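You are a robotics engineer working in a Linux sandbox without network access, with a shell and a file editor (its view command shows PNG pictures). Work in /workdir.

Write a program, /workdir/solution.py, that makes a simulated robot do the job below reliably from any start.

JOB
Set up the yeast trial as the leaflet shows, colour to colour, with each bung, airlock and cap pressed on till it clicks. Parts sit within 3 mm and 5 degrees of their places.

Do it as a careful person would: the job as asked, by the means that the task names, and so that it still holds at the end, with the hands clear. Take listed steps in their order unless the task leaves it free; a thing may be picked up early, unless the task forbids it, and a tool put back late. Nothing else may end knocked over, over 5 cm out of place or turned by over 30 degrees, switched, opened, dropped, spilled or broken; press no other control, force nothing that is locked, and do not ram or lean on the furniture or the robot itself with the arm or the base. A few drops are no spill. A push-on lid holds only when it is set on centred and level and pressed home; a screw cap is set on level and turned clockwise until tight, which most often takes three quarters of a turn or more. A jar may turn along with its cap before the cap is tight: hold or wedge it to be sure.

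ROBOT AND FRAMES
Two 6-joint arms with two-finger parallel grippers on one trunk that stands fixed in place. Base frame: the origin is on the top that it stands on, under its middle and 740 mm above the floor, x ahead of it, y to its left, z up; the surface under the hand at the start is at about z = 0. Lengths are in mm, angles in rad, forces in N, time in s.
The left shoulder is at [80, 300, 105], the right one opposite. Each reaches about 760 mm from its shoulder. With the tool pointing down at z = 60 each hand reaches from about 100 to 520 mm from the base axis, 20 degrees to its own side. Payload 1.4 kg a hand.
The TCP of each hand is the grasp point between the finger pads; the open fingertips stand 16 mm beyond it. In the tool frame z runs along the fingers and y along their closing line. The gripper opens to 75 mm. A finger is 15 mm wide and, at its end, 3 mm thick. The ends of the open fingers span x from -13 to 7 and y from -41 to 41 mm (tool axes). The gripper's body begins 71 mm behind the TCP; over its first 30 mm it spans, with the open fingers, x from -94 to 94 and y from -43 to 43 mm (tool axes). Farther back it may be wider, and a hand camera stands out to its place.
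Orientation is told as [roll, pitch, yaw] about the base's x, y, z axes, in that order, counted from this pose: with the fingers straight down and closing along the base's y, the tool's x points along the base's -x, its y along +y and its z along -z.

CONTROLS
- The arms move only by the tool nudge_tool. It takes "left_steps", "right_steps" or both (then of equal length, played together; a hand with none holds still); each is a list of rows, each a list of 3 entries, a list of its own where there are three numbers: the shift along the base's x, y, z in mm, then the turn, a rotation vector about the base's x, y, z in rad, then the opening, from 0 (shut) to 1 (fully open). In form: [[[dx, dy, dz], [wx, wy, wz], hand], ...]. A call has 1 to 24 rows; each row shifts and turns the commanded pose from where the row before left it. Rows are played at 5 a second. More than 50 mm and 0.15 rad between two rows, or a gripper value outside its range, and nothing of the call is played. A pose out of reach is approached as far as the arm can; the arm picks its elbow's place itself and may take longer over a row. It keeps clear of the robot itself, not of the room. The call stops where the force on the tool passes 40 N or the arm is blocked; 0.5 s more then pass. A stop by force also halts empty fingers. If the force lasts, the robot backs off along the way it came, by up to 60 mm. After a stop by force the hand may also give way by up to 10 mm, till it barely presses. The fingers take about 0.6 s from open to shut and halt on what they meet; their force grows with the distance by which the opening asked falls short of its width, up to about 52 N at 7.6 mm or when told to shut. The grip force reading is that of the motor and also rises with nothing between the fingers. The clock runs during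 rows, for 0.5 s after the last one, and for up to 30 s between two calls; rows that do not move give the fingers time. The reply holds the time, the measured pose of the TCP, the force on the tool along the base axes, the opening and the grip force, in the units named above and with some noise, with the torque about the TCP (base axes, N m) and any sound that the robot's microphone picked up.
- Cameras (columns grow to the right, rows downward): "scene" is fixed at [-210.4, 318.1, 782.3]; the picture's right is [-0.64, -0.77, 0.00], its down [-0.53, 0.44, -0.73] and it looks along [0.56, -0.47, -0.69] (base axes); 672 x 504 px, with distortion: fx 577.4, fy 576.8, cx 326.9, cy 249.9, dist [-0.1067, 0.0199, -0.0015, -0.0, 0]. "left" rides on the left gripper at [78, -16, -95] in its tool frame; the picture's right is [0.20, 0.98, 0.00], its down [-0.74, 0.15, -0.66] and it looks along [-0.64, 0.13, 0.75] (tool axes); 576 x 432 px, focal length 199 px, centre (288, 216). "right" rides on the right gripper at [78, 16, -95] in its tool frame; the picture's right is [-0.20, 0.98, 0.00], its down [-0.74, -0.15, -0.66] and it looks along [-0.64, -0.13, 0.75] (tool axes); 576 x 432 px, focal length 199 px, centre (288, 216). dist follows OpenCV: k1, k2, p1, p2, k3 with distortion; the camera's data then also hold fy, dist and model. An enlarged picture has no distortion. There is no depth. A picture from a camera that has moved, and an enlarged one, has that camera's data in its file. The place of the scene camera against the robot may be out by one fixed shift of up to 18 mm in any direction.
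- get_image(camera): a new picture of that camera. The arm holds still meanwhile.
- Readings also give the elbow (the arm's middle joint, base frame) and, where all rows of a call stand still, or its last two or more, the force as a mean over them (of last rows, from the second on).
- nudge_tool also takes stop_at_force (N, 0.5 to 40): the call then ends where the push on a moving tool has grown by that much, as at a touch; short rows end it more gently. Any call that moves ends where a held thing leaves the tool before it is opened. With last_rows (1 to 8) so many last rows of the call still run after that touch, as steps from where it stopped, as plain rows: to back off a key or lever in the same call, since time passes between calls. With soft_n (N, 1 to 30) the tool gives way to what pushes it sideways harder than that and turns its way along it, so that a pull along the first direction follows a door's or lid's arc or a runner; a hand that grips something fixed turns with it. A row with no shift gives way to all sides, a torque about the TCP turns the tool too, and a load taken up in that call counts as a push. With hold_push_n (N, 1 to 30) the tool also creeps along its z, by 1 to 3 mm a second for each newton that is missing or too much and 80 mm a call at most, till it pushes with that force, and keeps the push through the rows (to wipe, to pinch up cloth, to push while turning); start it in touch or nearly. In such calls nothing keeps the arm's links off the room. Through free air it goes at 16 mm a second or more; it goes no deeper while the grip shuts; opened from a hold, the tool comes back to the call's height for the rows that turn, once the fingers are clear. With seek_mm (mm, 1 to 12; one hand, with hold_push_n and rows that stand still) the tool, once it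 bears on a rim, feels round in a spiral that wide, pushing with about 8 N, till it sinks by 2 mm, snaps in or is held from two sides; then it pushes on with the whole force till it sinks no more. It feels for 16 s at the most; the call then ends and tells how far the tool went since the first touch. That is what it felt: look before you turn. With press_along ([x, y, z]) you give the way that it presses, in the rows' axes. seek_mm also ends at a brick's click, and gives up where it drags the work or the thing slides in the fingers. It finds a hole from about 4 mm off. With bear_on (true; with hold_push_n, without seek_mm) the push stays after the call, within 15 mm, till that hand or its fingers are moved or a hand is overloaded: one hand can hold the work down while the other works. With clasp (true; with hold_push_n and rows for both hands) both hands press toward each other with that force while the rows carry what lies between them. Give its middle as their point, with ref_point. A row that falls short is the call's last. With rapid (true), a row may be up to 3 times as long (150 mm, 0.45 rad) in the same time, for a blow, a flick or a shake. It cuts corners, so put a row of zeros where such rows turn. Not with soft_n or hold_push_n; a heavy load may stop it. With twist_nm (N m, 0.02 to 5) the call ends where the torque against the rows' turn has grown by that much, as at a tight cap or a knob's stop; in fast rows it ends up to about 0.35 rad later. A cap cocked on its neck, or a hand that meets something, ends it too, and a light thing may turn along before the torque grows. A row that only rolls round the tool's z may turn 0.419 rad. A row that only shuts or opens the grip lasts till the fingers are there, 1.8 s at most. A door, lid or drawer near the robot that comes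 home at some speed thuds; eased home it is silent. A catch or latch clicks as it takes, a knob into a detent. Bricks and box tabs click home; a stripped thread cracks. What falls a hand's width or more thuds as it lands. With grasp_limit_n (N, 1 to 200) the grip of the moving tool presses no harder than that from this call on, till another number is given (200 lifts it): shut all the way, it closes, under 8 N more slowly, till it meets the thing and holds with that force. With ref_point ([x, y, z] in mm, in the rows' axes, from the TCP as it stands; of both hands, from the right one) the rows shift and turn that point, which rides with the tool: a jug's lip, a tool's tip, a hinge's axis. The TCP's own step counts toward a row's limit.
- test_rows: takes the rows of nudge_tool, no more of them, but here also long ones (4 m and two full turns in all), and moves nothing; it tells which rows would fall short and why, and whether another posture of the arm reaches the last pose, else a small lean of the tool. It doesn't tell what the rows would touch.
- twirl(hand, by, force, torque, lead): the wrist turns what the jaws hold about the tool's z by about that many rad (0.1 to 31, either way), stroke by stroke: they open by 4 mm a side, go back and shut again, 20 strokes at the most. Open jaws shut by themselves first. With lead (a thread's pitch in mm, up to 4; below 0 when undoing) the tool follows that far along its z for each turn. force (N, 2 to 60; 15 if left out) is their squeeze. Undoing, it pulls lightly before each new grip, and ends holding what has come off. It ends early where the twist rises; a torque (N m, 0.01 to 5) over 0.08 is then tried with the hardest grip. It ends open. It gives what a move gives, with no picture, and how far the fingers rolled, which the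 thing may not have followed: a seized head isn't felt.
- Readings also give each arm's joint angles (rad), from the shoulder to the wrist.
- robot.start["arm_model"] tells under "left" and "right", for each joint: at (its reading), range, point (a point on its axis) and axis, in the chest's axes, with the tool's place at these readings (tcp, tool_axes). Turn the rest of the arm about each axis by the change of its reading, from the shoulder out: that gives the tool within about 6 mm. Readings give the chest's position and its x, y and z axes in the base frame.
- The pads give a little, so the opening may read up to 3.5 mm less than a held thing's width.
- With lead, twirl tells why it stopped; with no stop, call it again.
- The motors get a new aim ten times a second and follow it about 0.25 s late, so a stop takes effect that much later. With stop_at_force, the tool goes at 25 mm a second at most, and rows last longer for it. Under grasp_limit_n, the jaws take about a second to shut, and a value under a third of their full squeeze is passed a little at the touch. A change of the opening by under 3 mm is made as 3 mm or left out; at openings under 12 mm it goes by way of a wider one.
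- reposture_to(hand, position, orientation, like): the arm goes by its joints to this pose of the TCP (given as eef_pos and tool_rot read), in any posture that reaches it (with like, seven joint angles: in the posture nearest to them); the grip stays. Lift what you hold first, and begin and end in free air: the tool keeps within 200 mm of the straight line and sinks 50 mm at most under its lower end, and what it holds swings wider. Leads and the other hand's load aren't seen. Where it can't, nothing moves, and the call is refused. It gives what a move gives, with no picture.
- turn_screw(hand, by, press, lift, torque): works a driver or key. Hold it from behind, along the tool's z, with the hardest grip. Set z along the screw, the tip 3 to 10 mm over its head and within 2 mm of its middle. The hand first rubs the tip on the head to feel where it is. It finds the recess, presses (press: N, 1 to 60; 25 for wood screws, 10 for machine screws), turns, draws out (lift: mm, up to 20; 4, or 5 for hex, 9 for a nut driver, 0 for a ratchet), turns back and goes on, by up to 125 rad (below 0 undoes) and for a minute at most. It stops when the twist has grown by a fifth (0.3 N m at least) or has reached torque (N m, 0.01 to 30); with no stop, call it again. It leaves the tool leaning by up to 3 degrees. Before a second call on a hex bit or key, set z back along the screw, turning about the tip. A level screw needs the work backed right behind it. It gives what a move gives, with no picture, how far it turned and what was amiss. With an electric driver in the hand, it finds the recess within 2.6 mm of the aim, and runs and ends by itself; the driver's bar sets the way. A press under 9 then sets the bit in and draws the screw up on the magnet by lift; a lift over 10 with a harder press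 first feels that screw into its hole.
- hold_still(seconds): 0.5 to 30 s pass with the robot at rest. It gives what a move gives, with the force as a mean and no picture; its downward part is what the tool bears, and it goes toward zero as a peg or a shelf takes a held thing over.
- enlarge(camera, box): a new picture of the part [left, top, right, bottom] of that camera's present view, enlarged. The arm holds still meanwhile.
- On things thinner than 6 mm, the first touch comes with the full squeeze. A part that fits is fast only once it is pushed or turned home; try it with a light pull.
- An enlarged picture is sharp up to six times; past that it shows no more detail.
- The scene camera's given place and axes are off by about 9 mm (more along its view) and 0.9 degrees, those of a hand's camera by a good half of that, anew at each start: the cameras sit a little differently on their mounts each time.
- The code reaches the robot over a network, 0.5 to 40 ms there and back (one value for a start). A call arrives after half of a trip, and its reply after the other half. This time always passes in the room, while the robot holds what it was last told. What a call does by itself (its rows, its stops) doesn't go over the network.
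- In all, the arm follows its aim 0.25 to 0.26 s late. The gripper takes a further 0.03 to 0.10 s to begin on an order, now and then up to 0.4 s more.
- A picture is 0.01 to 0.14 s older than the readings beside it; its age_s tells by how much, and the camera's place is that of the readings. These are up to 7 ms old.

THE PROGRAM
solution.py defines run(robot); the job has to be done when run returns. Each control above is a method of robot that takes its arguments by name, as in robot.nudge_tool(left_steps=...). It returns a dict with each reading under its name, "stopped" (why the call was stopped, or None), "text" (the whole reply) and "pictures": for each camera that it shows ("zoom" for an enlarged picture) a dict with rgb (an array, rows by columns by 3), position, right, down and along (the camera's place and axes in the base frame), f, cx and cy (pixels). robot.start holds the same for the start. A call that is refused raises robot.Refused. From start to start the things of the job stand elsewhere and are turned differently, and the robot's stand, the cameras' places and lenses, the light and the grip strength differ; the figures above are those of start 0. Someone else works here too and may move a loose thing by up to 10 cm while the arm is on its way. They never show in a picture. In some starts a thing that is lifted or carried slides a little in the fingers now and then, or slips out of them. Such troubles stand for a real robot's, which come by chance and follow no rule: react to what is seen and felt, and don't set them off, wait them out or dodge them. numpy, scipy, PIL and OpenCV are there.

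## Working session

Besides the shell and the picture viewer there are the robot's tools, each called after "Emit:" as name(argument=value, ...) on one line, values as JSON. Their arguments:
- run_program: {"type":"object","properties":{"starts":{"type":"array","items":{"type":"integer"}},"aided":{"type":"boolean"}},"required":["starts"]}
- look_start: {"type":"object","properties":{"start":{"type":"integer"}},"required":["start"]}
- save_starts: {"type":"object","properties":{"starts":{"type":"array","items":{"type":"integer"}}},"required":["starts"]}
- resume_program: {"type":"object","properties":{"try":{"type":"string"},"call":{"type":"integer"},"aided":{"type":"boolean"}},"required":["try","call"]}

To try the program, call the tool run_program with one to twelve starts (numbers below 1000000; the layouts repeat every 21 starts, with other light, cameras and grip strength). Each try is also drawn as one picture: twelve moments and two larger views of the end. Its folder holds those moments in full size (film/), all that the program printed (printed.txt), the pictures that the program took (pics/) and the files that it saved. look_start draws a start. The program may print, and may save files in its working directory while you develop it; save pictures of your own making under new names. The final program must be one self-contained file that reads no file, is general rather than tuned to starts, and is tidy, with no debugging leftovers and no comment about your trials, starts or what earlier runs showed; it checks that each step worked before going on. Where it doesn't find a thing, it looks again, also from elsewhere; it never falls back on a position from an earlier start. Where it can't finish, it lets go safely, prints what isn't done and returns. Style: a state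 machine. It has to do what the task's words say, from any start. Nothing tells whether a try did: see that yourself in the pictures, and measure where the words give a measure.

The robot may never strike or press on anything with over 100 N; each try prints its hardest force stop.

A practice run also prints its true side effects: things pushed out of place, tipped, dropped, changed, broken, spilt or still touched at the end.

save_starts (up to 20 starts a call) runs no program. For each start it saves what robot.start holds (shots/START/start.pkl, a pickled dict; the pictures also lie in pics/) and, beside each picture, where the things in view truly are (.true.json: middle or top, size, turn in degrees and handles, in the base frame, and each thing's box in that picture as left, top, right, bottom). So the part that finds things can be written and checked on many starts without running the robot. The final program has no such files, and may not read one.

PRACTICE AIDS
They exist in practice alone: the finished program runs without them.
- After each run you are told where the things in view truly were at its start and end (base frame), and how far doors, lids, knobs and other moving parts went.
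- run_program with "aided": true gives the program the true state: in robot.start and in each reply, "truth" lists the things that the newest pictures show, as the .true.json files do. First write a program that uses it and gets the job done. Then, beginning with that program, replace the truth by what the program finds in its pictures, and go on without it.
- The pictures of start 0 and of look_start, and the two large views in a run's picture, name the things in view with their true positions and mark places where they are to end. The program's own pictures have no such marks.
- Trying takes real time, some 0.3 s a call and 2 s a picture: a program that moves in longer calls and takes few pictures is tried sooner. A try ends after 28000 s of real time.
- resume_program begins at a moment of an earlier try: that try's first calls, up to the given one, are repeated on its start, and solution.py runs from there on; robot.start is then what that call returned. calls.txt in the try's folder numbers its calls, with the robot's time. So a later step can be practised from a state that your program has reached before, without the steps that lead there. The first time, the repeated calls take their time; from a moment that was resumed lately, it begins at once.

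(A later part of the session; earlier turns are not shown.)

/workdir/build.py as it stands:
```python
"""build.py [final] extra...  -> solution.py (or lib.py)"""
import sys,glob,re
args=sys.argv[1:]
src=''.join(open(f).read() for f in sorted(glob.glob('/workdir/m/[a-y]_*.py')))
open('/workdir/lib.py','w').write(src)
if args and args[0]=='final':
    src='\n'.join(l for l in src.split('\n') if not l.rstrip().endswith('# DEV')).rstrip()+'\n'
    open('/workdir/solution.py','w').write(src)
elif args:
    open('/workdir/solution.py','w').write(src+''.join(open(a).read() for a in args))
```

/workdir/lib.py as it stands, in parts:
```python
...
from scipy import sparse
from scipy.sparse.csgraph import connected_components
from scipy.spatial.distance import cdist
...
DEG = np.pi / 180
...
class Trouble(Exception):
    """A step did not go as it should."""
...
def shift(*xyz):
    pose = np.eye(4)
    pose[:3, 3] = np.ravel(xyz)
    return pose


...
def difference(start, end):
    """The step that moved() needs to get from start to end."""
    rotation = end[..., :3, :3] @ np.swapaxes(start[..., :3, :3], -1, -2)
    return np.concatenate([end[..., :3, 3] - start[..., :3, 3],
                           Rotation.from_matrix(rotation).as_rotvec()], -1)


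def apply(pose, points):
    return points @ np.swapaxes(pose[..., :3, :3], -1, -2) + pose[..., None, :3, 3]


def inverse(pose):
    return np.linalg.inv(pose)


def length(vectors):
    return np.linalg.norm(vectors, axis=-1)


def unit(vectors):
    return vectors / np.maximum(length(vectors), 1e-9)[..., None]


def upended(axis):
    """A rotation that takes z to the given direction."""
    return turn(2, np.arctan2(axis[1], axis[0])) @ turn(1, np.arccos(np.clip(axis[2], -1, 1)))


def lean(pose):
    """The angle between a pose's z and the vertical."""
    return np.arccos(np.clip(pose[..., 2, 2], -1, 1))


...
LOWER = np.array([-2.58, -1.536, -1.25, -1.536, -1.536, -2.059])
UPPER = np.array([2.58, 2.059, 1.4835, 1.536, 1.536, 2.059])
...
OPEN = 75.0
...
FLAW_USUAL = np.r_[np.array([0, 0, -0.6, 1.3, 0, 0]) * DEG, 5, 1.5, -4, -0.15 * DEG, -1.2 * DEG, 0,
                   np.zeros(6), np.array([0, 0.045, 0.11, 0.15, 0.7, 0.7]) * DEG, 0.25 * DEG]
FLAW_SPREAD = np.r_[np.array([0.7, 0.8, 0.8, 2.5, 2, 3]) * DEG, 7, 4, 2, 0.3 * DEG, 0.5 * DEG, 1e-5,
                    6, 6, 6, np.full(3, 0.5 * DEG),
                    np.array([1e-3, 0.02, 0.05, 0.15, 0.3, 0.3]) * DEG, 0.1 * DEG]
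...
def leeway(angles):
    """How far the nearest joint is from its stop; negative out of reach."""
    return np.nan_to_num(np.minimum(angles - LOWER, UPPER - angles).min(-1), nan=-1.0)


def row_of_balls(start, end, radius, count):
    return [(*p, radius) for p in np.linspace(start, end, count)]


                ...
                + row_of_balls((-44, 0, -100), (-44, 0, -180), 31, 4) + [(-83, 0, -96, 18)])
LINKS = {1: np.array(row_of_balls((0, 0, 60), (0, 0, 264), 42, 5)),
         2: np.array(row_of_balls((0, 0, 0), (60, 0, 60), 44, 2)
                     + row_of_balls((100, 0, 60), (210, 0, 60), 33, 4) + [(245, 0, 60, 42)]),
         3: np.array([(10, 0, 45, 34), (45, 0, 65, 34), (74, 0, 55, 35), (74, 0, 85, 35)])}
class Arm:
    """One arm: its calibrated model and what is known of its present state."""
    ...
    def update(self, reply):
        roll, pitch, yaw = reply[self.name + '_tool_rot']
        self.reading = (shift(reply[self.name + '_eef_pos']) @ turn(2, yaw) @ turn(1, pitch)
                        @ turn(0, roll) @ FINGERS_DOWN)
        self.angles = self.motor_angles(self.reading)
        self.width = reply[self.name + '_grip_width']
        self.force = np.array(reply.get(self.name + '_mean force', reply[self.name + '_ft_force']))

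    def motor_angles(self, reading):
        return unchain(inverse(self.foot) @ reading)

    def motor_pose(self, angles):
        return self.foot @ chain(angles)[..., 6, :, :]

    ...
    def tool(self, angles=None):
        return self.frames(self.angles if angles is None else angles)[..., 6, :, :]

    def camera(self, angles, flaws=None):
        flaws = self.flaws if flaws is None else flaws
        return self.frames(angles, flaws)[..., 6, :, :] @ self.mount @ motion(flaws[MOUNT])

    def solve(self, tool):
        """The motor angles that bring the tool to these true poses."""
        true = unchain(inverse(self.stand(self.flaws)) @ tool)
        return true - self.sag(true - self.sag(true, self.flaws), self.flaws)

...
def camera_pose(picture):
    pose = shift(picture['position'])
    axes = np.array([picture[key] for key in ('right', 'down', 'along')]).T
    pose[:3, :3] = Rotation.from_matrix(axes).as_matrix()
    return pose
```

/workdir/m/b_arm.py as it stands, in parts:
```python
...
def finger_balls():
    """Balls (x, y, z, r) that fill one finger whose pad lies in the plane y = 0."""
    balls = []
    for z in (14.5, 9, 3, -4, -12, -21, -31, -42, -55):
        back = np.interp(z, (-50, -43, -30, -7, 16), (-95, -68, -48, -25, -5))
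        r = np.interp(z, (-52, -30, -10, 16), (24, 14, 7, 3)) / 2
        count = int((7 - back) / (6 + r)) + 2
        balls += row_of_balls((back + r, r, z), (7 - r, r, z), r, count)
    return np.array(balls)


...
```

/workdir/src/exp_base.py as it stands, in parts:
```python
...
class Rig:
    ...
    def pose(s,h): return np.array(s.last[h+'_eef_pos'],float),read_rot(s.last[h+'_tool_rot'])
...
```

```bash
cd /workdir && python3 - <<'E'
s=open('m/b_arm.py').read()
s=s.replace("""LINKS = {1: np.array(row_of_balls((0, 0, 60), (0, 0, 264), 42, 5)),
         2: np.array(row_of_balls((0, 0, 0), (60, 0, 60), 44, 2)
""","""LINKS = {1: np.array(row_of_balls((0, 0, 115), (0, 0, 215), 42, 3)),
         2: np.array(row_of_balls((0, 0, 5), (55, 0, 55), 54, 2)
""")
open('m/b_arm.py','w').write(s)
E
cat > m/c_things.py <<'E'

# ---------------------------------------------------------------- the things

COLOURS = ('red', 'yellow', 'blue')
KINDS = ('bottle', 'bung', 'airlock', 'cap')


def rings(*profile):
    """Points on circles (radius, height) about z."""
    around = np.linspace(0, 2 * np.pi, 48, endpoint=False)
    return np.vstack([np.c_[r * np.cos(around), r * np.sin(around), np.full(48, z)]
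                      for r, z in profile])


def block(long, wide, high):
    return np.array(list(itertools.product((-long / 2, long / 2), (-wide / 2, wide / 2), (0, high))))


@dataclass
class Shape:
    """A kind of thing, in its own frame: z is up when it is in its place, from its lowest point."""
    solids: list            # (bottom, top, half length, half width, radius)
    coloured: list          # convex pieces that show its colour
    middle: float           # the height of the middle of these
    width: float = 0.0      # between the pads
    grips: tuple = ()       # (height on the axis, x and z of that point in the tool's frame)
    sinks: float = 0.0      # how far it goes into or over its seat

    @property
    def height(self):
        return max(solid[1] for solid in self.solids)


def drums(*stack):
    return [(bottom, top, 0, 0, radius) for bottom, top, radius in stack]


SHAPES = {
    'bottle': Shape(drums((0, 96, 28), (96, 102, 25.5), (102, 107, 21), (107, 128, 17)),
                    [rings((28.2, 42), (28.2, 79))], 60, 34, ((119, -1, 7),), 30),
    'bung': Shape(drums((0, 14, 13), (14, 28, 19)),
                  [rings((19, 14), (19, 28)), rings((11.5, 0), (13, 14))], 18, 38,
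                  ((22, 0, 10),), 14),
    'airlock': Shape(drums((0, 21, 4.5), (21, 27, 12), (27, 88, 17)),
                     [rings((5, 21), (17, 28), (17, 88))], 56, 34,
                     ((58, -1, 6), (76, -1, 8), (38, -1, 8)), 18),
    'cap': Shape(drums((0, 16, 20.4)), [rings((20.4, 0), (20.4, 14.8), (19.2, 16))], 8, 41,
                 ((10, 1, 12),), 12),
    'rack': Shape([(0, 40, 142.5, 42.5, 0), (0, 6, 162, 12, 0)], [block(285, 85, 40)], 20),
    'stand': Shape([(0, 28, 85, 25, 0)], [block(170, 50, 28)], 14),
    'leaflet': Shape([(-170, 0, 153, 210, 0)], [], 0),
}
LEAFLET_LEAN = 30 * DEG
WELL_PITCH, WELL_RADIUS, WELL_FLOOR = 95.0, 30.0, 10.0


@dataclass(eq=False)
class Thing:
    kind: str
    colour: str
    pose: np.ndarray
    home: bool = False

    def __str__(self):
        return f'{self.colour} {self.kind}'

    @property
    def shape(self):
        return SHAPES[self.kind]

    @property
    def middle(self):
        return self.pose[:3, 3] + self.shape.middle * self.pose[:3, 2]

    def solids(self, padding=0.0):
        return [solid(self.pose @ shift(0, 0, (bottom + top) / 2),
                      (x, y, (top - bottom) / 2), radius, padding)
                for bottom, top, x, y, radius in self.shape.solids]

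    def balls(self):
        """Balls (x, y, z, r) along the skin of a round part, in its own frame."""
        return np.vstack([np.c_[rings((radius - 3, z))[::4], np.full(12, 3.0)]
                          for bottom, top, _, _, radius in self.shape.solids
                          for z in np.linspace(bottom + 3, top - 3, int(top - bottom + 22) // 16)])


def solid(pose, half, radius=0.0, padding=0.0):
    """A box with rounded upright edges, as one row of numbers; a drum is such a box too."""
    return np.r_[pose[:3, 3], pose[:3, :3].ravel(), half, radius, padding]


def gaps(centres, radii, solids):
    """For each set of balls, the narrowest gap to the solids; wide gaps are only bounded."""
    solids = np.array(solids)
    points, radii = centres.reshape(-1, 3), np.broadcast_to(radii, centres.shape[:-1]).ravel()
    sizes = length(solids[:, 12:15] + solids[:, 15:16] * (0.71, 0.71, 0)) + solids[:, 16]
    table = cdist(points, solids[:, :3]) - sizes - radii[:, None]
    i, k = np.nonzero(table < 30)
    near = solids[k]
    local = np.einsum('ni,nij->nj', points[i] - near[:, :3], near[:, 3:12].reshape(-1, 3, 3))
    x, y, z = (np.abs(local) - near[:, 12:15]).T
    across = (np.hypot(np.maximum(x, 0), np.maximum(y, 0)) + np.minimum(np.maximum(x, y), 0)
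              - near[:, 15])
    table[i, k] = (np.hypot(np.maximum(across, 0), np.maximum(z, 0))
                   + np.minimum(np.maximum(across, z), 0) - near[:, 16] - radii[i])
    return table.reshape(len(centres), -1).min(1)


def rod(start, end, radius, padding):
    start, end = np.array(start, float), np.array(end, float)
    return solid(shift((start + end) / 2) @ upended(unit(end - start)),
                 (0, 0, length(end - start) / 2), radius, padding)


TRUNK = [rod((-5, 0, 0), (-5, 0, 110), 55, 8), rod((-10, 0, 90), (-170, 0, 550), 30, 15),
         rod((-125, 0, 560), (-125, 0, 800), 110, 15),
         *(rod((60, y, 0), (60, y, 130), 48, 4) for y in (300, -300)),
         *(solid(shift(60, y, 0), (38, 100, 5), 0, 3) for y in (300, -300))]

E
cat > m/d_view.py <<'E'

# ---------------------------------------------------------------- pictures

# hue from, hue to (degrees) and least saturation, once the table is made grey
TINTS = {'red': (-15, 10.5, 0.36), 'yellow': (40, 62, 0.38), 'blue': (205, 240, 0.3),
         'cork': (10.5, 31, 0.25), 'wood': (31, 40, 0.22)}
WIDE = dict(f=199.1, cx=288.0, cy=216.0, rgb=np.zeros((432, 576, 3), np.uint8))


def sample(image, pixels):
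    """Values of an image at places whose pixel centres lie at half numbers."""
    grid = (pixels - 0.5).astype(np.float32)
    return cv2.remap(image, grid[..., 0], grid[..., 1], cv2.INTER_LINEAR,
                     borderMode=cv2.BORDER_REPLICATE).astype(float)


class View:
    """A picture of a hand's camera, with the posture in which it was taken."""

    def __init__(self, arm, picture, other=None):
        self.arm, self.rgb = arm, picture['rgb']
        self.focal, self.centre = picture['f'], np.array([picture['cx'], picture['cy']])
        self.size = np.array(self.rgb.shape[1::-1])
        self.reading, self.opening = arm.reading, arm.width
        self.reported = camera_pose(picture) if 'along' in picture else arm.reading @ arm.mount
        self.other = (other, other.angles, other.width) if other else None
        self.slack = np.zeros(6)
        self.features, self.matches = None, {}
        self.place()

    def place(self):
        """Works out where the camera was, by the arm's present calibration."""
        self.angles = self.arm.motor_angles(self.reported @ inverse(self.arm.mount))
        self.pose = self.arm.camera(self.angles + self.slack)
        self.eye, self.cache = self.pose[:3, 3], {}

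    def project(self, points):
        local = (points - self.eye) @ self.pose[:3, :3]
        depth = np.maximum(local[..., 2], 1.0)
        return local[..., :2] / depth[..., None] * self.focal + self.centre, depth

    def rays(self, pixels):
        flat = (pixels - self.centre) / self.focal
        return unit(np.c_[flat, np.ones(len(flat))] @ self.pose[:3, :3].T)

    def hidden(self):
        """The pixels that the robot's own arms cover."""
        if 'hidden' not in self.cache:
            mask = np.zeros(self.rgb.shape[:2], np.uint8)
            for arm, angles, opening in filter(None, [(self.arm, self.angles, self.opening),
                                                      self.other]):
                centres, radii = arm.balls(angles, opening)
                pixels, depth = self.project(centres)
                stretch = length(centres - self.eye) / depth
                for k in np.nonzero((depth > radii + 8) & (stretch < 2.5))[0]:
                    size = (radii[k] + 2) * self.focal / depth[k] * np.sqrt(stretch[k])
                    cv2.circle(mask, pixels[k].astype(int).tolist(), int(size), 1, -1)
            self.cache['hidden'] = cv2.morphologyEx(mask, cv2.MORPH_CLOSE, np.ones((9, 9)))
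        return self.cache['hidden']

    def shows(self, points, border=3, past_hand=True):
        pixels, depth = self.project(points)
        seen = (depth > 20) & (pixels > border).all(-1) & (pixels < self.size - border).all(-1)
        if past_hand:
            x, y = np.clip(pixels, 0, self.size - 1).astype(int).T
            seen &= self.hidden()[y, x].T == 0
        return seen

    def tinted(self, tint):
        """The pixels of one of the TINTS."""
        if 'tints' not in self.cache:
            balanced = cv2.GaussianBlur(self.rgb, (0, 0), 0.7) / self.arm.white
            hue, saturation, value = cv2.split(
                cv2.cvtColor(balanced.astype(np.float32), cv2.COLOR_RGB2HSV))
            hue[hue > 300] -= 360
            self.cache['tints'] = sum(
                ((hue >= low) & (hue < high) & (saturation > least) & (value * saturation > 12))
                * np.uint8(k) for k, (low, high, least) in enumerate(TINTS.values(), 1))
        return (self.cache['tints'] == list(TINTS).index(tint) + 1).astype(np.uint8)

E
cat > m/e_calib.py <<'E'

# ---------------------------------------------------------------- calibration

SLACK_SPREAD = np.array([0.05, 0.06, 0.06, 0.08, 0.12, 0.12]) * DEG


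def find_features(view):
    grey = cv2.cvtColor(view.rgb, cv2.COLOR_RGB2GRAY)
    free = 1 - cv2.dilate(view.hidden(), np.ones((25, 25)))
    sift = cv2.SIFT_create(1500, contrastThreshold=0.015, enable_precise_upscale=True)
    spots, looks = sift.detectAndCompute(grey, free)
    if looks is None:
        return np.zeros((0, 2)), np.zeros((0, 128), np.float32)
    places = (np.array([spot.pt for spot in spots]) + 0.5 - view.centre) / view.focal
    return places, np.sqrt(looks / looks.sum(1, keepdims=True))


def match(first, second):
    """Pairs of indices of the features that two views have in common."""
    (places_a, looks_a), (places_b, looks_b) = first.features, second.features
    none = np.zeros((0, 2), int)
    if min(len(looks_a), len(looks_b)) < 20 or first.pose[:3, 2] @ second.pose[:3, 2] < 0.1:
        return none
    alike = looks_a @ looks_b.T
    a, b = np.arange(len(alike)), alike.argmax(1)
    best, mutual = alike[a, b], alike.argmax(0)[b] == a
    alike[a, b] = 0
    pairs = np.c_[a, b][mutual & (1 - best < 0.58 * (1 - alike.max(1)))]
    rays_a, rays_b = (view.rays(places[pairs[:, k]] * view.focal + view.centre)
                      for k, (view, places) in enumerate([(first, places_a), (second, places_b)]))
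    between = second.eye - first.eye
    pairs = pairs[np.abs(np.cross(rays_a, rays_b) @ between) < 0.15 * length(between) + 15]
    if len(pairs) < 16:
        return none
    _, good = cv2.findEssentialMat(places_a[pairs[:, 0]], places_b[pairs[:, 1]], np.eye(3),
                                   cv2.RANSAC, 0.999, 0.7 / first.focal)
    return none if good is None or good.sum() < 16 else pairs[good[:, 0] > 0]


def find_tracks(views):
    """Sightings of features seen three times or more: which view, which feature, and where."""
    for view in views:
        view.features = view.features or find_features(view)
    counts = [len(view.features[0]) for view in views]
    starts, links = np.cumsum([0] + counts), []
    for (i, first), (j, second) in itertools.combinations(enumerate(views), 2):
        if second not in first.matches:
            first.matches[second] = match(first, second)
        links.append(first.matches[second] + (starts[i], starts[j]))
    links = np.vstack(links)
    graph = sparse.coo_matrix((np.ones(len(links)), links.T), (starts[-1], starts[-1]))
    _, track = connected_components(graph, directed=False)
    seen_in = np.repeat(np.arange(len(views)), counts)
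    sightings = np.bincount(track)
    distinct = np.bincount(np.unique(np.c_[track, seen_in], axis=0)[:, 0])
    keep = ((distinct >= 3) & (sightings == distinct))[track]
    places = np.vstack([view.features[0] for view in views])
    return seen_in[keep], np.unique(track[keep], return_inverse=True)[1], places[keep]


def summed(index, values):
    total = np.zeros((index.max() + 1,) + values.shape[1:])
    np.add.at(total, index, values)
    return total


def triangulate(track, eyes, rays):
    """The point nearest to the rays of each track; a far one where they do not meet ahead."""
    across = np.eye(3) - rays[:, :, None] * rays[:, None]
    points = np.linalg.solve(summed(track, across) + 1e-6 * np.eye(3),
                             summed(track, across @ eyes[..., None]))[..., 0]
    behind = ((points[track] - eyes) * rays).sum(1) < 60
    points[track[behind]] = (eyes + 1500 * rays)[behind]
    return points


def camera_poses(arms, views, unknowns):
    """Camera poses for the arms' flaws and the views' slack, and how they change with these."""
    count = len(FLAW_USUAL)
    slack = unknowns[2 * count:].reshape(-1, 6)
    poses, slopes = np.zeros((len(views), 4, 4)), np.zeros((len(views), 6, len(unknowns)))
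    for n, arm in enumerate(arms):
        own = np.array([k for k, view in enumerate(views) if view.arm is arm])
        angles = np.array([views[k].angles for k in own]) + slack[own]
        flaws = unknowns[n * count:(n + 1) * count]
        poses[own] = arm.camera(angles, flaws)
        for k, step in enumerate(np.eye(count) * 1e-5):
            slopes[own, :, n * count + k] = difference(poses[own], arm.camera(angles, flaws + step))
        for k, step in enumerate(np.eye(6) * 1e-5):
            slopes[own, :, 2 * count + 6 * own + k] = difference(poses[own],
                                                                 arm.camera(angles + step, flaws))
    return poses, slopes.reshape(-1, len(unknowns)) / 1e-5


def calibrate(arms, views):
    """Fits the arms' flaws to what the views share (bundle adjustment); gives the sure points."""
    seen_in, track, places = find_tracks(views)
    usual = np.r_[FLAW_USUAL, FLAW_USUAL, np.zeros(6 * len(views))]
    stiffness = np.r_[FLAW_SPREAD, FLAW_SPREAD, np.tile(SLACK_SPREAD, len(views))] ** -2.0
    unknowns = np.concatenate([arm.flaws for arm in arms] + [view.slack for view in views])
    focal, points = views[0].focal, None

    def spread_out(blocks, index):
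        return sparse.bsr_matrix((blocks, index, np.arange(len(index) + 1))).tocsr()

    for step in range(24):
        poses, slopes = camera_poses(arms, views, unknowns)
        axes, eyes = poses[seen_in, :3, :3], poses[seen_in, :3, 3]
        if step in (0, 6, 12):
            rays = (axes @ np.c_[places, np.ones(len(places))][..., None])[..., 0]
            points = triangulate(track, eyes, unit(rays))
        sight = points[track] - eyes
        local = (sight[:, None] @ axes)[:, 0]
        depth = np.maximum(local[:, 2:], 20)
        flat = local[:, :2] / depth
        miss = length(flat - places) * focal
        weight = (local[:, 2] > 20) / np.hypot(1, miss / max(0.5, 12 * 0.75**step)) / 0.4 * focal
        by_point = ((axes[:, :, :2] - axes[:, :, 2:] * flat[:, None]).transpose(0, 2, 1)
                    * (weight[:, None] / depth)[..., None])
        by_camera = np.concatenate([-by_point, np.cross(by_point, sight[:, None])], 2)
        error = ((flat - places) * weight[:, None]).ravel()
        curvature = summed(track, by_point.transpose(0, 2, 1) @ by_point)
        damping = 1e-7 + 1e-5 * np.trace(curvature, axis1=1, axis2=2)
        doubt = np.linalg.inv(curvature + damping[:, None, None] * np.eye(3))
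        on_points, on_cameras = spread_out(by_point, track), spread_out(by_camera, seen_in)
        freed, coupling = spread_out(doubt, np.arange(len(doubt))), on_cameras.T @ on_points
        used = slopes[:on_cameras.shape[1]]
        reduced = (on_cameras.T @ on_cameras - coupling @ freed @ coupling.T).toarray()
        pull = on_cameras.T @ error - coupling @ (freed @ (on_points.T @ error))
        change = -np.linalg.solve(used.T @ reduced @ used + np.diag(stiffness),
                                  used.T @ pull + stiffness * (unknowns - usual))
        points -= (freed @ (on_points.T @ error + coupling.T @ (used @ change))).reshape(-1, 3)
        unknowns += change
    arms[0].flaws, arms[1].flaws, slack = np.split(unknowns, [len(FLAW_USUAL), 2 * len(FLAW_USUAL)])
    for view, own in zip(views, slack.reshape(-1, 6)):
        view.slack = own
        view.place()
    print('BA', len(views), len(points), np.median(miss).round(2), (miss < 1).mean().round(2), np.bincount(seen_in[miss < 1]).tolist())  # DEV
    sure = (np.bincount(track, miss < 1) >= 3) & (np.trace(doubt, axis1=1, axis2=2) < 16)
    return points[sure]

E
cat > m/g_plan.py <<'E'

# ---------------------------------------------------------------- free space

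CEILING = 282.0  # nothing on the table is taller
JOINT_LEVERS = np.array([500, 450, 350, 220, 170, 110.0])
REST = np.array([0.0, -0.3, -0.25, 1.0, 0.0, 0.0])


class World:
    """What is known of the table, and the ways that are free for the arms."""

    def __init__(self, arms):
        self.arms = arms
        self.things = {}
        self.known = False
        self.random = np.random.default_rng(1)

    def other(self, arm):
        return self.arms[arm is self.arms[0]]

    def obstacles(self, arm, leave_out=()):
        other = self.other(arm)
        centres, radii = other.balls(other.angles, OPEN)
        solids = TRUNK + [solid(shift(centre), (0, 0, radius), radius, 25)
                          for k, (centre, radius) in enumerate(zip(centres, radii))
                          if radius > 15 or k % 9 == 0]
        for thing in self.things.values():
            if thing not in leave_out and thing is not arm.held:
                solids += thing.solids(6 if thing.kind == 'leaflet' else 0)
        return solids

    def clearance(self, arm, angles, opening, solids, load=None):
        """The narrowest gap round the arm and its load (a part and its grasp), per posture."""
        result = np.full(len(angles), -99.0)
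        valid = np.nonzero(leeway(angles) > 0)[0]
        for some in np.array_split(valid, len(valid) // 200 + 1) if len(valid) else ():
            centres, radii = arm.balls(angles[some], opening)
            if load:
                part, grasp = load
                balls = part.balls()
                poses = arm.tool(angles[some]) @ inverse(grasp)
                centres = np.concatenate([centres, apply(poses, balls[:, :3])], 1)
                radii = np.r_[radii, balls[:, 3]]
            height = centres[..., 2] - radii
            if not self.known:
                outside = length(centres[..., :2] - arm.foot[:2, 3]) + radii > 170
                height = height - CEILING * outside
            own = length(centres[:, 10:, None] - centres[:, None, :4]) - radii[10:, None] - 60
            result[some] = np.min([gaps(centres, radii, solids), height.min(1), own.min((1, 2)),
                                   centres[..., 0].min(1) + 160], 0)
            if load and part.kind == 'bottle':
                result[some[lean(poses) > max(20 * DEG, lean(part.pose) + 5 * DEG)]] = -99.0
        return result

    def route(self, arm, goal, opening):
        """Postures that lead freely from the arm's present one to the goal, or None."""
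        solids, load = self.obstacles(arm), arm.held and (arm.held, arm.grasp)
        ends = np.clip([arm.angles, goal], LOWER + 1e-3, UPPER - 1e-3)
        room = self.clearance(arm, ends, opening, solids, load)

        def margin(postures):
            away = cdist(postures * JOINT_LEVERS, ends * JOINT_LEVERS)
            return np.minimum(14, (np.minimum(room, 8) - 1.5 + 0.08 * away).min(1))

        def free(postures):
            return self.clearance(arm, postures, opening, solids, load) > margin(postures)

        def passable(a, b):
            return free(np.linspace(a, b, int(length((b - a) * JOINT_LEVERS) / 12) + 3)).all()

        if passable(*ends):
            return [goal]
        for count in (500, 2500):
            blend = np.clip(self.random.uniform(-0.3, 1.3, (count, 1)), 0, 1)
            scatter = self.random.normal(size=(count, 6)) * self.random.uniform(0.05, 0.5, (count, 1))
            nodes = ends[0] + blend * (ends[1] - ends[0]) + scatter
            nodes[::2, 3] -= scatter[::2, 1:4].sum(1)
            nodes = np.vstack([ends, nodes[(leeway(nodes) > 0.05) & free(nodes)][:count // 5]])
            costs, checked = cdist(nodes * JOINT_LEVERS, nodes * JOINT_LEVERS) + 40, set()
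            for _ in range(count // 3):
                total, before = dijkstra(costs, indices=1, return_predecessors=True)
                if np.isinf(total[0]):
                    break
                path = [0]
                while path[-1] != 1:
                    path.append(before[path[-1]])
                for a, b in set(itertools.pairwise(path)) - checked:
                    if not passable(nodes[a], nodes[b]):
                        costs[a, b] = costs[b, a] = 0
                        break
                    checked.add((a, b))
                else:
                    return list(nodes[path[1:]])
        return None

    def viewpoints(self, arm, targets, count, distance=300.0):
        """Unlike postures that together give the best sight of the targets, in a handy order."""
        low, high = (-1.7, -0.7, -1.1, -1.3, -1.3, -1.9), (1.7, 1.5, 1.2, 1.4, 1.3, 1.9)
        angles = self.random.uniform(low, high, (8000, 6))
        tools = arm.tool(angles)
        angles = angles[(tools[:, 2, 3] > (110 if self.known else CEILING)) & (tools[:, 2, 2] < 0.1)
                        & (np.abs(tools[:, 1, 3]) < 640)]
        angles = angles[self.clearance(arm, angles, OPEN, self.obstacles(arm)) > (35 if self.known
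                                                                                 else 14)]
        lens, cameras = View(arm, WIDE), arm.camera(angles)
        seen = lens.shows(apply(lens.pose @ inverse(cameras), targets), 25)
        sight = cameras[:, None, :3, 3] - targets
        worth = (seen * np.minimum(1, distance / length(sight)) ** 2
                 * np.clip(1.5 * unit(sight)[..., 2], 0, 1))
        need, novelty, chosen = np.ones(len(targets)), np.ones(len(angles)), []
        for _ in range(count):
            best = np.argmax(worth @ need * novelty)
            chosen.append(angles[best])
            need *= 1 - 0.75 * np.sqrt(worth[best])
            novelty *= 1 - 0.9 * np.exp(-(length((angles - angles[best])[:, 1:]) / 0.9) ** 2)
            novelty[best] = 0
        tour = [arm.angles]
        while chosen:
            tour.append(chosen.pop(np.argmin(length((chosen - tour[-1]) * JOINT_LEVERS))))
        return tour[1:]

E
sed -i 's/import connected_components/import connected_components, dijkstra/' m/a_head.py
cat > m/h_robot.py <<'E'

# ---------------------------------------------------------------- moving and looking

class Rig:
    """The robot's controls in terms of the calibrated arms."""

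    def __init__(self, robot):
        self.robot = robot
        self.arms = [Arm(name, robot.start) for name in ('left', 'right')]
        self.world = World(self.arms)
        self.clicks = 0

    def play(self, arm, readings, rest=0, **options):
        """Commands these poses, one to a row. Tells whether every row was played."""
        rows = []
        for reading in [*readings, *[readings[-1]] * rest]:
            step = difference(arm.aim, reading)
            parts = int(max(length(step[:3]) / 49, length(step[3:]) / 0.148)) + 1
            rows += [[(step[:3] / parts).tolist(), (step[3:] / parts).tolist(),
                      arm.opening / OPEN]] * parts
            arm.aim = reading
        for first in range(0, len(rows), 24):
            reply = self.robot.nudge_tool(**{arm.name + '_steps': rows[first:first + 24]}, **options)
            for each in self.arms:
                each.update(reply)
            self.reply = reply  # DEV
            self.clicks += 'click' in reply['text']
            if reply['stopped'] or 'measured one' in reply['text']:
                print('STOP', reply['stopped'], [k for k in reply if k not in self.robot.start and 'mean' not in k and 'allow' not in k])  # DEV
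                arm.aim = arm.reading
                return False
        return True

    def sweep(self, arm, postures, pace=1.0):
        """Goes through the postures, easing into and out of each."""
        path = [arm.angles]
        for goal in postures:
            start = path[-1]
            trail = arm.motor_pose(np.linspace(start, goal, 9))
            steps = difference(trail[:-1], trail[1:])
            size = 8 * max(length(steps[:, :3]).max() / 48, length(steps[:, 3:]).max() / 0.145)
            share = np.linspace(0, 1, int(1.3 * size / pace) + 3)[1:, None]
            path += list(start + (goal - start) * (share - 0.3 * np.sin(2 * np.pi * share) / (2 * np.pi)))
        if not self.play(arm, arm.motor_pose(np.array(path[1:])), rest=1):
            raise Trouble(f'the {arm.name} arm was stopped on its way')

    def travel(self, arm, goal):
        postures = self.world.route(arm, goal, max(arm.opening, arm.width))
        if postures is None:
            raise Trouble(f'the {arm.name} arm finds no free way')
        self.sweep(arm, postures, 0.7 if arm.held else 1.0)

    def look(self, arm):
        picture = self.robot.get_image(camera=arm.name)['pictures'][arm.name]
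        return View(arm, picture, self.world.other(arm))

    def zoom(self, arm, points):
        """An enlarged view of the points, or None where they lie outside the picture."""
        lens = View(arm, WIDE)
        pixels = lens.project(points[lens.shows(points, past_hand=False)])[0]
        if len(pixels) < len(points) / 2:
            return None
        low, high = pixels.min(0), pixels.max(0)
        half = lens.size / 2 * np.clip(((high - low + 16) / lens.size).max() * 1.15, 1 / 6, 0.9)
        middle = np.clip((low + high) / 2, half, lens.size - half)
        box = np.r_[middle - half, middle + half].round().astype(int).tolist()
        picture = self.robot.enlarge(camera=arm.name, box=box)['pictures']['zoom']
        return View(arm, picture, self.world.other(arm))

E
cat > tmp/t3.py <<'E'
from lib import *
import pickle,time
np.set_printoptions(precision=2,suppress=True,linewidth=200)
st=pickle.load(open('shots/0/start.pkl','rb'))
arms=[Arm(h,st) for h in ('left','right')];W=World(arms)
A=arms[1]
for t in np.linspace(0,1,8):
    q=A.angles+t*(REST-A.angles);P,r=A.balls(q,75);low=(P[:,2]-r<280)&(np.arange(len(r))>3)
    print(A.tool(q)[:3,3],(P[low,0]+r[low]).max() if low.any() else None,(P[4:,2]-r[4:]).min())
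for a in arms: a.angles=REST.copy();a.reading=a.motor_pose(REST)
print(W.clearance(A,REST[None],75,W.obstacles(A)))
grid=np.array([(x,y,0) for x in range(-50,800,50) for y in range(-750,550,50)],float)
for A in arms:
    t=time.time();own=grid[(length(grid[:,:2]-A.foot[:2,3])<760)&(grid[:,1]*A.side>-250)]
    Q=W.viewpoints(A,own,12);print(time.time()-t)
    for q in Q:
        t=time.time();r=W.route(A,q,75);print(q,A.tool(q)[:3,3],A.camera(q)[:3,2],r and len(r),round(time.time()-t,2),length((q-A.angles)*JOINT_LEVERS).round());A.angles=q
    A.angles=REST.copy()
v=View(A,st['pictures']['right']);img=v.rgb[...,::-1].copy();img[cv2.morphologyEx(v.hidden(),cv2.MORPH_GRADIENT,np.ones((2,2)))>0]=(0,255,0);cv2.imwrite('tmp/a.png',img)
E
./py tmp/t3.py
```

```text
[ 399.45 -295.17  131.37] 564.3128996749186 115.0673136111941
[ 407.85 -295.52  161.69] 494.55696864241213 144.73731266713796
[ 413.16 -295.88  194.86] 487.4314154507345 177.61897122393387
[ 414.76 -296.26  230.56] 446.4472240913616 213.42823658123993
[ 412.08 -296.64  268.31] 428.38689568816176 251.70339996747668
[ 404.6  -297.02  307.56] None 291.8631747817854
[ 391.89 -297.4   347.63] None 321.4524758316701
[ 373.62 -297.76  387.77] None 339.58574462888134
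[34.78]
0.16725683212280273
[-0.18 -0.32  0.09  0.46 -0.87  1.84] [406.81 137.58 431.15] [-0.2  -0.98 -0.04] 1 0.01 315.0
[-0.42 -0.13 -0.53  1.39 -0.02  1.72] [370.58 204.96 404.2 ] [ 0.24 -0.85 -0.48] 1 0.01 362.0
[-0.54  0.28 -0.76  1.35  0.52  0.85] [450.13 198.42 349.26] [ 0.83 -0.46 -0.33] 1 0.01 248.0
[-0.7   0.32 -0.96  1.4   0.83  1.77] [450.07 171.28 445.62] [ 0.62 -0.37 -0.7 ] 1 0.0 158.0
[-0.83  0.17 -1.04  1.24  0.47 -1.82] [358.3   29.74 507.86] [ 0.82  0.4  -0.4 ] 1 0.01 413.0
[-0.5  -0.03 -0.1   0.55  0.73 -1.83] [499.53 150.45 374.44] [ 0.48  0.81 -0.33] 1 0.01 408.0
[-0.51 -0.14 -0.38  1.35 -0.99 -0.41] [194.    56.75 397.59] [ 0.57 -0.8  -0.19] 1 0.01 390.0
[-0.63 -0.26 -0.01  0.7   1.11  1.76] [379.91 274.75 444.64] [ 0.9  -0.18 -0.39] 1 0.01 478.0
[-1.31 -0.37  0.16  0.65 -0.4  -1.55] [ 46.79 -54.32 358.45] [ 0.51 -0.68 -0.52] 2 0.08 565.0
[-1.55  0.12 -0.63  1.34 -0.23 -0.36] [ 14.49 -57.37 331.73] [ 0.19 -0.95 -0.25] 1 0.01 425.0
[ 0.52 -0.06 -0.26  1.02 -0.79 -1.44] [425.18 339.52 391.94] [ 0.66  0.29 -0.69] 1 0.01 1057.0
[ 0.99 -0.53 -0.3   1.36 -0.57 -1.55] [256.16 373.55 453.4 ] [ 0.32  0.72 -0.61] 1 0.01 327.0
0.14263224601745605
[ 0.41 -0.28 -0.23  1.2  -0.19  1.9 ] [ 355.19 -158.56  381.11] [ 0.53 -0.54 -0.66] 1 0.01 297.0
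[ 0.49  0.35 -0.68  0.95 -0.7   1.54] [ 542.1  -120.82  349.58] [ 0.52 -0.84 -0.17] 1 0.01 348.0
[ 1.02 -0.21 -0.55  1.38  0.44  1.42] [101.64 -15.02 440.57] [ 0.64  0.49 -0.6 ] 1 0.01 427.0
[ 0.93 -0.2  -0.14  1.28 -0.84 -1.38] [ 337.29 -177.96  370.48] [ 0.58  0.51 -0.64] 1 0.01 407.0
[ 1.19  0.31 -0.79  1.17 -0.69 -1.82] [346.35  54.41 414.2 ] [ 0.25  0.69 -0.67] 1 0.01 352.0
[ 0.03  0.16 -0.3   1.15  1.29  0.52] [ 372.3 -123.5  351.8] [ 0.73  0.62 -0.29] 2 0.2 743.0
[-0.45 -0.4   0.15  0.91  0.89 -1.85] [ 385.45 -340.86  344.5 ] [ 0.38  0.92 -0.01] 2 0.08 470.0
[-0.06 -0.51  0.43  0.4  -0.52  1.76] [ 417.6  -365.46  341.44] [ 0.19 -0.92 -0.35] 2 0.09 526.0
[-0.41  0.21  0.05 -0.49 -1.2   1.23] [ 463.46 -626.1   380.05] [-0.69 -0.72  0.01] 1 0.01 453.0
[-1.05  0.22 -0.52  0.58  1.09  1.79] [ 404.74 -570.23  465.94] [ 0.72 -0.46 -0.52] 1 0.01 594.0
[-1.44 -0.36 -0.01  1.29  0.84  0.63] [ 225.58 -481.58  341.46] [ 0.35 -0.83 -0.43] 1 0.01 424.0
[-1.68 -0.22 -0.19  1.14 -0.05 -1.8 ] [ -28.72 -636.8   352.66] [ 0.57 -0.62 -0.54] 2 0.11 344.0
```

View /workdir/tmp/a.png

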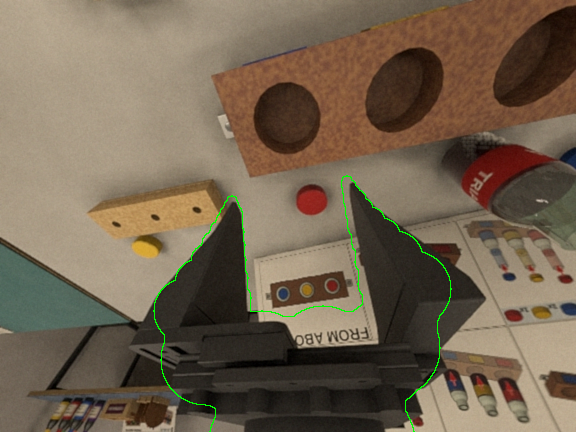

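```bash
cd /workdir && python3 - <<'E'
s=open('m/b_arm.py').read()
s=s.replace("""        balls += row_of_balls((back + r, r, z), (7 - r, r, z), r, count)
    return np.array(balls)""","""        balls += row_of_balls((back + r, r, z), (7 - r, r, z), r, count)
    edges = row_of_balls((3, 8, -22), (3, 25, -56), 5, 4) + row_of_balls((3, 4, -22), (3, 4, -56), 4, 4)
    return np.array(balls + edges)""")
open('m/b_arm.py','w').write(s)
E
mkdir -p x && cat > x/dev.py <<'E'


import pickle,time
np.set_printoptions(precision=2,suppress=True,linewidth=200)
def raw(v):
    R=v.reported
    return dict(arm=v.arm.name,pic=dict(png=cv2.imencode('.png',v.rgb)[1],f=v.focal,cx=v.centre[0],cy=v.centre[1],position=R[:3,3],right=R[:3,0],down=R[:3,1],along=R[:3,2]),reading=v.reading,width=v.opening,other=v.other[1:])
def cooked(r,arms):
    a=arms[r['arm']=='right'];o=arms[r['arm']=='left'];a.reading,a.width=r['reading'],r['width'];a.angles=a.motor_angles(a.reading)
    v=View(a,dict(r['pic'],rgb=cv2.imdecode(r['pic']['png'],1)));v.other=(o,*r['other']);return v
E
cat > x/s1.py <<'E'
def run(robot):
    g=Rig(robot);W=g.world;V=[];lag=[]
    for a in g.arms: g.sweep(a,[np.r_[a.angles[0],REST[1:]]])
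    grid=np.array([(x,y,0) for x in range(-50,800,50) for y in range(-750,550,50)],float)
    for a in g.arms:
        o=W.other(a);g.travel(o,np.r_[1.2*o.side,REST[1:]])
        own=grid[(length(grid[:,:2]-a.foot[:2,3])<760)&(grid[:,1]*a.side>-250)]
        for q in W.viewpoints(a,own,13):
            q0=a.angles
            try: g.travel(a,q)
            except Trouble as e: print(e);continue
            V.append(g.look(a));lag.append((a.name,q0,a.motor_angles(a.aim),a.angles))
    pickle.dump(dict(views=[raw(v) for v in V],lag=lag,start={k:(v if k!='pictures' else {n:dict(p,rgb=None) for n,p in v.items()}) for k,v in robot.start.items()}),open('survey.pkl','wb'))
    print(g.reply['time_s'])
E
python3 build.py x/dev.py x/s1.py
```

```text
(no output)
```

Emit:
run_program(starts=[0,8,11,18,19,14])

```text
start 0: the program ran to its end; ended at 127 s after 62 calls; force stops 0; side effects: none; picture: runs/008_start0/film.png
truly, at the start (base frame, mm): red trial bottle middle [459.0, -103.0, 64.0], turned -155.0 degrees; yellow trial bottle middle [185.0, -106.0, 64.0], turned 137.0 degrees; blue trial bottle middle [488.0, 103.0, 64.0], turned 128.0 degrees; red bung middle [247.0, 100.0, 14.0], turned 168.0 degrees; red airlock middle [212.0, -272.0, 17.0], turned -2.0 degrees; red dust cap middle [480.0, -287.0, 8.0], turned -167.0 degrees; yellow bung middle [656.0, 113.0, 14.0], turned -74.0 degrees; yellow airlock middle [251.0, -398.0, 17.0], turned -98.0 degrees; yellow dust cap middle [516.0, -564.0, 8.0], turned 90.0 degrees; blue bung middle [485.0, 15.0, 14.0], turned -36.0 degrees; blue airlock middle [125.0, -527.0, 17.0], turned -154.0 degrees; airlock stand middle [450.0, -490.0, 14.0], turned -90.0 degrees; leaflet middle [657.0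, -184.0, 133.0], turned -84.0 degrees
truly, at the end (base frame, mm): red trial bottle middle [459.0, -103.0, 64.0], turned -155.0 degrees; yellow trial bottle middle [185.0, -106.0, 64.0], turned 137.0 degrees; blue trial bottle middle [488.0, 103.0, 64.0], turned 128.0 degrees; red bung middle [247.0, 100.0, 14.0], turned 168.0 degrees; red airlock middle [212.0, -272.0, 17.0], turned -2.0 degrees; red dust cap middle [480.0, -287.0, 8.0], turned -167.0 degrees; yellow bung middle [656.0, 113.0, 14.0], turned -74.0 degrees; yellow airlock middle [251.0, -398.0, 17.0], turned -98.0 degrees; yellow dust cap middle [516.0, -564.0, 8.0], turned 90.0 degrees; blue bung middle [485.0, 15.0, 14.0], turned -36.0 degrees; blue airlock middle [125.0, -527.0, 17.0], turned -154.0 degrees; leaflet middle [657.0, -184.0, 133.0], turned -84.0 degrees
126.7

start 8: the program ran to its end; ended at 133 s after 63 calls; force stops 0; side effects: none; picture: runs/008_start8/film.png
truly, at the start (base frame, mm): red trial bottle middle [164.0, 26.0, 64.0], turned -115.0 degrees; yellow trial bottle middle [-3.0, 165.0, 64.0], turned -108.0 degrees; blue trial bottle middle [357.0, -39.0, 64.0], turned 169.0 degrees; red airlock middle [498.0, 200.0, 17.0], turned 139.0 degrees; red dust cap middle [755.0, 243.0, 8.0], turned -24.0 degrees; yellow airlock middle [716.0, -58.0, 17.0], turned 124.0 degrees; yellow dust cap middle [473.0, -41.0, 8.0], turned -65.0 degrees; blue bung middle [333.0, 226.0, 14.0], turned 130.0 degrees; blue airlock middle [415.0, -131.0, 17.0], turned -22.0 degrees; blue dust cap middle [572.0, -34.0, 8.0], turned -148.0 degrees; leaflet middle [403.0, 374.0, 133.0], turned 1.0 degrees; airlock stand middle [690.0, 150.0, 14.0], turned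 0.0 degrees
truly, at the end (base frame, mm): red trial bottle middle [164.0, 26.0, 64.0], turned -115.0 degrees; yellow trial bottle middle [-3.0, 165.0, 64.0], turned -108.0 degrees; blue trial bottle middle [357.0, -39.0, 64.0], turned 169.0 degrees; red bung middle [80.0, -75.0, 14.0], turned -41.0 degrees; red airlock middle [498.0, 200.0, 17.0], turned 139.0 degrees; red dust cap middle [755.0, 243.0, 8.0], turned -24.0 degrees; yellow bung middle [250.0, -140.0, 14.0], turned 160.0 degrees; yellow airlock middle [716.0, -58.0, 17.0], turned 124.0 degrees; yellow dust cap middle [473.0, -41.0, 8.0], turned -65.0 degrees; blue bung middle [333.0, 226.0, 14.0], turned 130.0 degrees; blue airlock middle [415.0, -131.0, 17.0], turned -22.0 degrees; blue dust cap middle [572.0, -34.0, 8.0], turned -148.0 degrees; leaflet middle [403.0, 374.0, 133.0], turned 1.0 degrees
132.9

start 11: the program ran to its end; ended at 117 s after 60 calls; force stops 0; side effects: none; picture: runs/008_start11/film.png
truly, at the start (base frame, mm): red trial bottle middle [411.0, 103.0, 64.0], turned -49.0 degrees; yellow trial bottle middle [214.0, -253.0, 64.0], turned -119.0 degrees; blue trial bottle middle [276.0, 204.0, 64.0], turned 60.0 degrees; red bung middle [136.0, 6.0, 14.0], turned -28.0 degrees; red airlock middle [491.0, -28.0, 17.0], turned 167.0 degrees; red dust cap middle [285.0, -198.0, 8.0], turned 100.0 degrees; yellow bung middle [388.0, -290.0, 14.0], turned -139.0 degrees; yellow airlock middle [563.0, -135.0, 17.0], turned 111.0 degrees; yellow dust cap middle [607.0, -67.0, 8.0], turned -158.0 degrees; blue bung middle [194.0, 138.0, 14.0], turned 139.0 degrees; blue airlock middle [757.0, -342.0, 17.0], turned -155.0 degrees; blue dust cap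 middle [605.0, -311.0, 8.0], turned 84.0 degrees; airlock stand middle [665.0, -240.0, 14.0], turned -45.0 degrees; leaflet middle [618.0, 123.0, 133.0], turned -45.0 degrees
truly, at the end (base frame, mm): red trial bottle middle [411.0, 103.0, 64.0], turned -49.0 degrees; yellow trial bottle middle [214.0, -253.0, 64.0], turned -119.0 degrees; blue trial bottle middle [276.0, 204.0, 64.0], turned 60.0 degrees; red bung middle [136.0, 6.0, 14.0], turned -28.0 degrees; red airlock middle [491.0, -28.0, 17.0], turned 167.0 degrees; red dust cap middle [285.0, -198.0, 8.0], turned 100.0 degrees; yellow bung middle [388.0, -290.0, 14.0], turned -139.0 degrees; yellow airlock middle [563.0, -135.0, 17.0], turned 111.0 degrees; yellow dust cap middle [607.0, -67.0, 8.0], turned -158.0 degrees; blue bung middle [194.0, 138.0, 14.0], turned 139.0 degrees; blue airlock middle [757.0, -342.0, 17.0], turned -155.0 degrees; blue dust cap middle [605.0, -311.0, 8.0], turned 84.0 degrees; leaflet middle [618.0, 123.0, 133.0], turned -45.0 degrees
117.0

start 18: the program ran to its end; ended at 130 s after 62 calls; force stops 0; side effects: none; picture: runs/008_start18/film.png
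truly, at the start (base frame, mm): red trial bottle middle [127.0, -14.0, 64.0], turned -71.0 degrees; yellow trial bottle middle [476.0, -152.0, 64.0], turned 176.0 degrees; blue trial bottle middle [143.0, -203.0, 64.0], turned 121.0 degrees; red bung middle [213.0, 74.0, 14.0], turned 80.0 degrees; red airlock middle [345.0, -417.0, 17.0], turned -128.0 degrees; red dust cap middle [156.0, -597.0, 8.0], turned -176.0 degrees; yellow bung middle [226.0, -192.0, 14.0], turned 17.0 degrees; yellow airlock middle [375.0, -283.0, 40.0], turned 16.0 degrees; yellow dust cap middle [238.0, -600.0, 8.0], turned 96.0 degrees; blue bung middle [594.0, -4.0, 14.0], turned 172.0 degrees; blue airlock middle [401.0, -637.0, 17.0], turned -16.0 degrees; leaflet middle [623.0, -280.0, 133.0], turned -90.0 degrees; airlock stand middle [450.0, -490.0, 14.0], turned -90.0 degrees
truly, at the end (base frame, mm): red trial bottle middle [127.0, -14.0, 64.0], turned -71.0 degrees; yellow trial bottle middle [476.0, -152.0, 64.0], turned 176.0 degrees; blue trial bottle middle [143.0, -203.0, 64.0], turned 121.0 degrees; red bung middle [213.0, 74.0, 14.0], turned 80.0 degrees; red airlock middle [345.0, -417.0, 17.0], turned -128.0 degrees; red dust cap middle [156.0, -597.0, 8.0], turned -176.0 degrees; yellow bung middle [226.0, -192.0, 14.0], turned 17.0 degrees; yellow airlock middle [375.0, -283.0, 40.0], turned 16.0 degrees; yellow dust cap middle [238.0, -600.0, 8.0], turned 96.0 degrees; blue bung middle [594.0, -4.0, 14.0], turned 172.0 degrees; blue airlock middle [401.0, -637.0, 17.0], turned -16.0 degrees; blue dust cap middle [258.0, -342.0, 8.0], turned -62.0 degrees; leaflet middle [623.0, -280.0, 133.0], turned -90.0 degrees
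129.8

start 19: the program ran to its end; ended at 132 s after 63 calls; force stops 0; side effects: none; picture: runs/008_start19/film.png
truly, at the start (base frame, mm): red trial bottle middle [174.0, -89.0, 64.0], turned -171.0 degrees; yellow trial bottle middle [248.0, 101.0, 64.0], turned -1.0 degrees; blue trial bottle middle [331.0, -146.0, 64.0], turned -176.0 degrees; red bung middle [240.0, 330.0, 14.0], turned -25.0 degrees; red airlock middle [556.0, -289.0, 17.0], turned 136.0 degrees; red dust cap middle [704.0, -171.0, 8.0], turned -92.0 degrees; yellow bung middle [48.0, 87.0, 14.0], turned 145.0 degrees; yellow airlock middle [781.0, -328.0, 17.0], turned 6.0 degrees; yellow dust cap middle [457.0, -404.0, 8.0], turned 53.0 degrees; blue bung middle [344.0, 74.0, 14.0], turned -144.0 degrees; blue airlock middle [391.0, -242.0, 17.0], turned 37.0 degrees; blue dust cap middle [356.0, -375.0, 8.0], turned -8.0 degrees; airlock stand middle [665.0, -240.0, 14.0], turned -45.0 degrees; leaflet middle [509.0, 120.0, 133.0], turned -42.0 degrees
truly, at the end (base frame, mm): red trial bottle middle [174.0, -89.0, 64.0], turned -171.0 degrees; yellow trial bottle middle [248.0, 101.0, 64.0], turned -1.0 degrees; blue trial bottle middle [331.0, -146.0, 64.0], turned -176.0 degrees; red airlock middle [556.0, -289.0, 17.0], turned 136.0 degrees; red dust cap middle [704.0, -171.0, 8.0], turned -92.0 degrees; yellow bung middle [48.0, 87.0, 14.0], turned 145.0 degrees; yellow airlock middle [781.0, -328.0, 17.0], turned 6.0 degrees; yellow dust cap middle [457.0, -404.0, 8.0], turned 53.0 degrees; blue bung middle [344.0, 74.0, 14.0], turned -144.0 degrees; blue airlock middle [391.0, -242.0, 17.0], turned 37.0 degrees; blue dust cap middle [356.0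, -375.0, 8.0], turned -8.0 degrees
132.3

start 14: the program ran to its end; ended at 120 s after 62 calls; force stops 0; side effects: none; picture: runs/008_start14/film.png
truly, at the start (base frame, mm): red trial bottle middle [296.0, -161.0, 64.0], turned 119.0 degrees; yellow trial bottle middle [655.0, 77.0, 64.0], turned 174.0 degrees; blue trial bottle middle [534.0, 64.0, 64.0], turned 16.0 degrees; red bung middle [249.0, 87.0, 14.0], turned -175.0 degrees; red airlock middle [517.0, -496.0, 17.0], turned 91.0 degrees; red dust cap middle [383.0, -691.0, 8.0], turned -47.0 degrees; yellow bung middle [368.0, 51.0, 14.0], turned -174.0 degrees; yellow airlock middle [203.0, -571.0, 17.0], turned 147.0 degrees; yellow dust cap middle [111.0, -434.0, 8.0], turned -124.0 degrees; blue bung middle [391.0, 172.0, 14.0], turned 131.0 degrees; blue airlock middle [228.0, -286.0, 17.0], turned 118.0 degrees; blue dust cap middle [492.0, -248.0, 8.0], turned 13.0 degrees; airlock stand middle [450.0, -490.0, 14.0], turned -90.0 degrees; leaflet middle [657.0, -204.0, 133.0], turned -85.0 degrees
truly, at the end (base frame, mm): red trial bottle middle [296.0, -161.0, 64.0], turned 119.0 degrees; red bung middle [249.0, 87.0, 14.0], turned -175.0 degrees; red airlock middle [517.0, -496.0, 17.0], turned 91.0 degrees; red dust cap middle [383.0, -691.0, 8.0], turned -47.0 degrees; yellow bung middle [368.0, 51.0, 14.0], turned -174.0 degrees; yellow airlock middle [203.0, -571.0, 17.0], turned 147.0 degrees; yellow dust cap middle [111.0, -434.0, 8.0], turned -124.0 degrees; blue airlock middle [228.0, -286.0, 17.0], turned 118.0 degrees; blue dust cap middle [492.0, -248.0, 8.0], turned 13.0 degrees; leaflet middle [657.0, -204.0, 133.0], turned -85.0 degrees
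119.7
```

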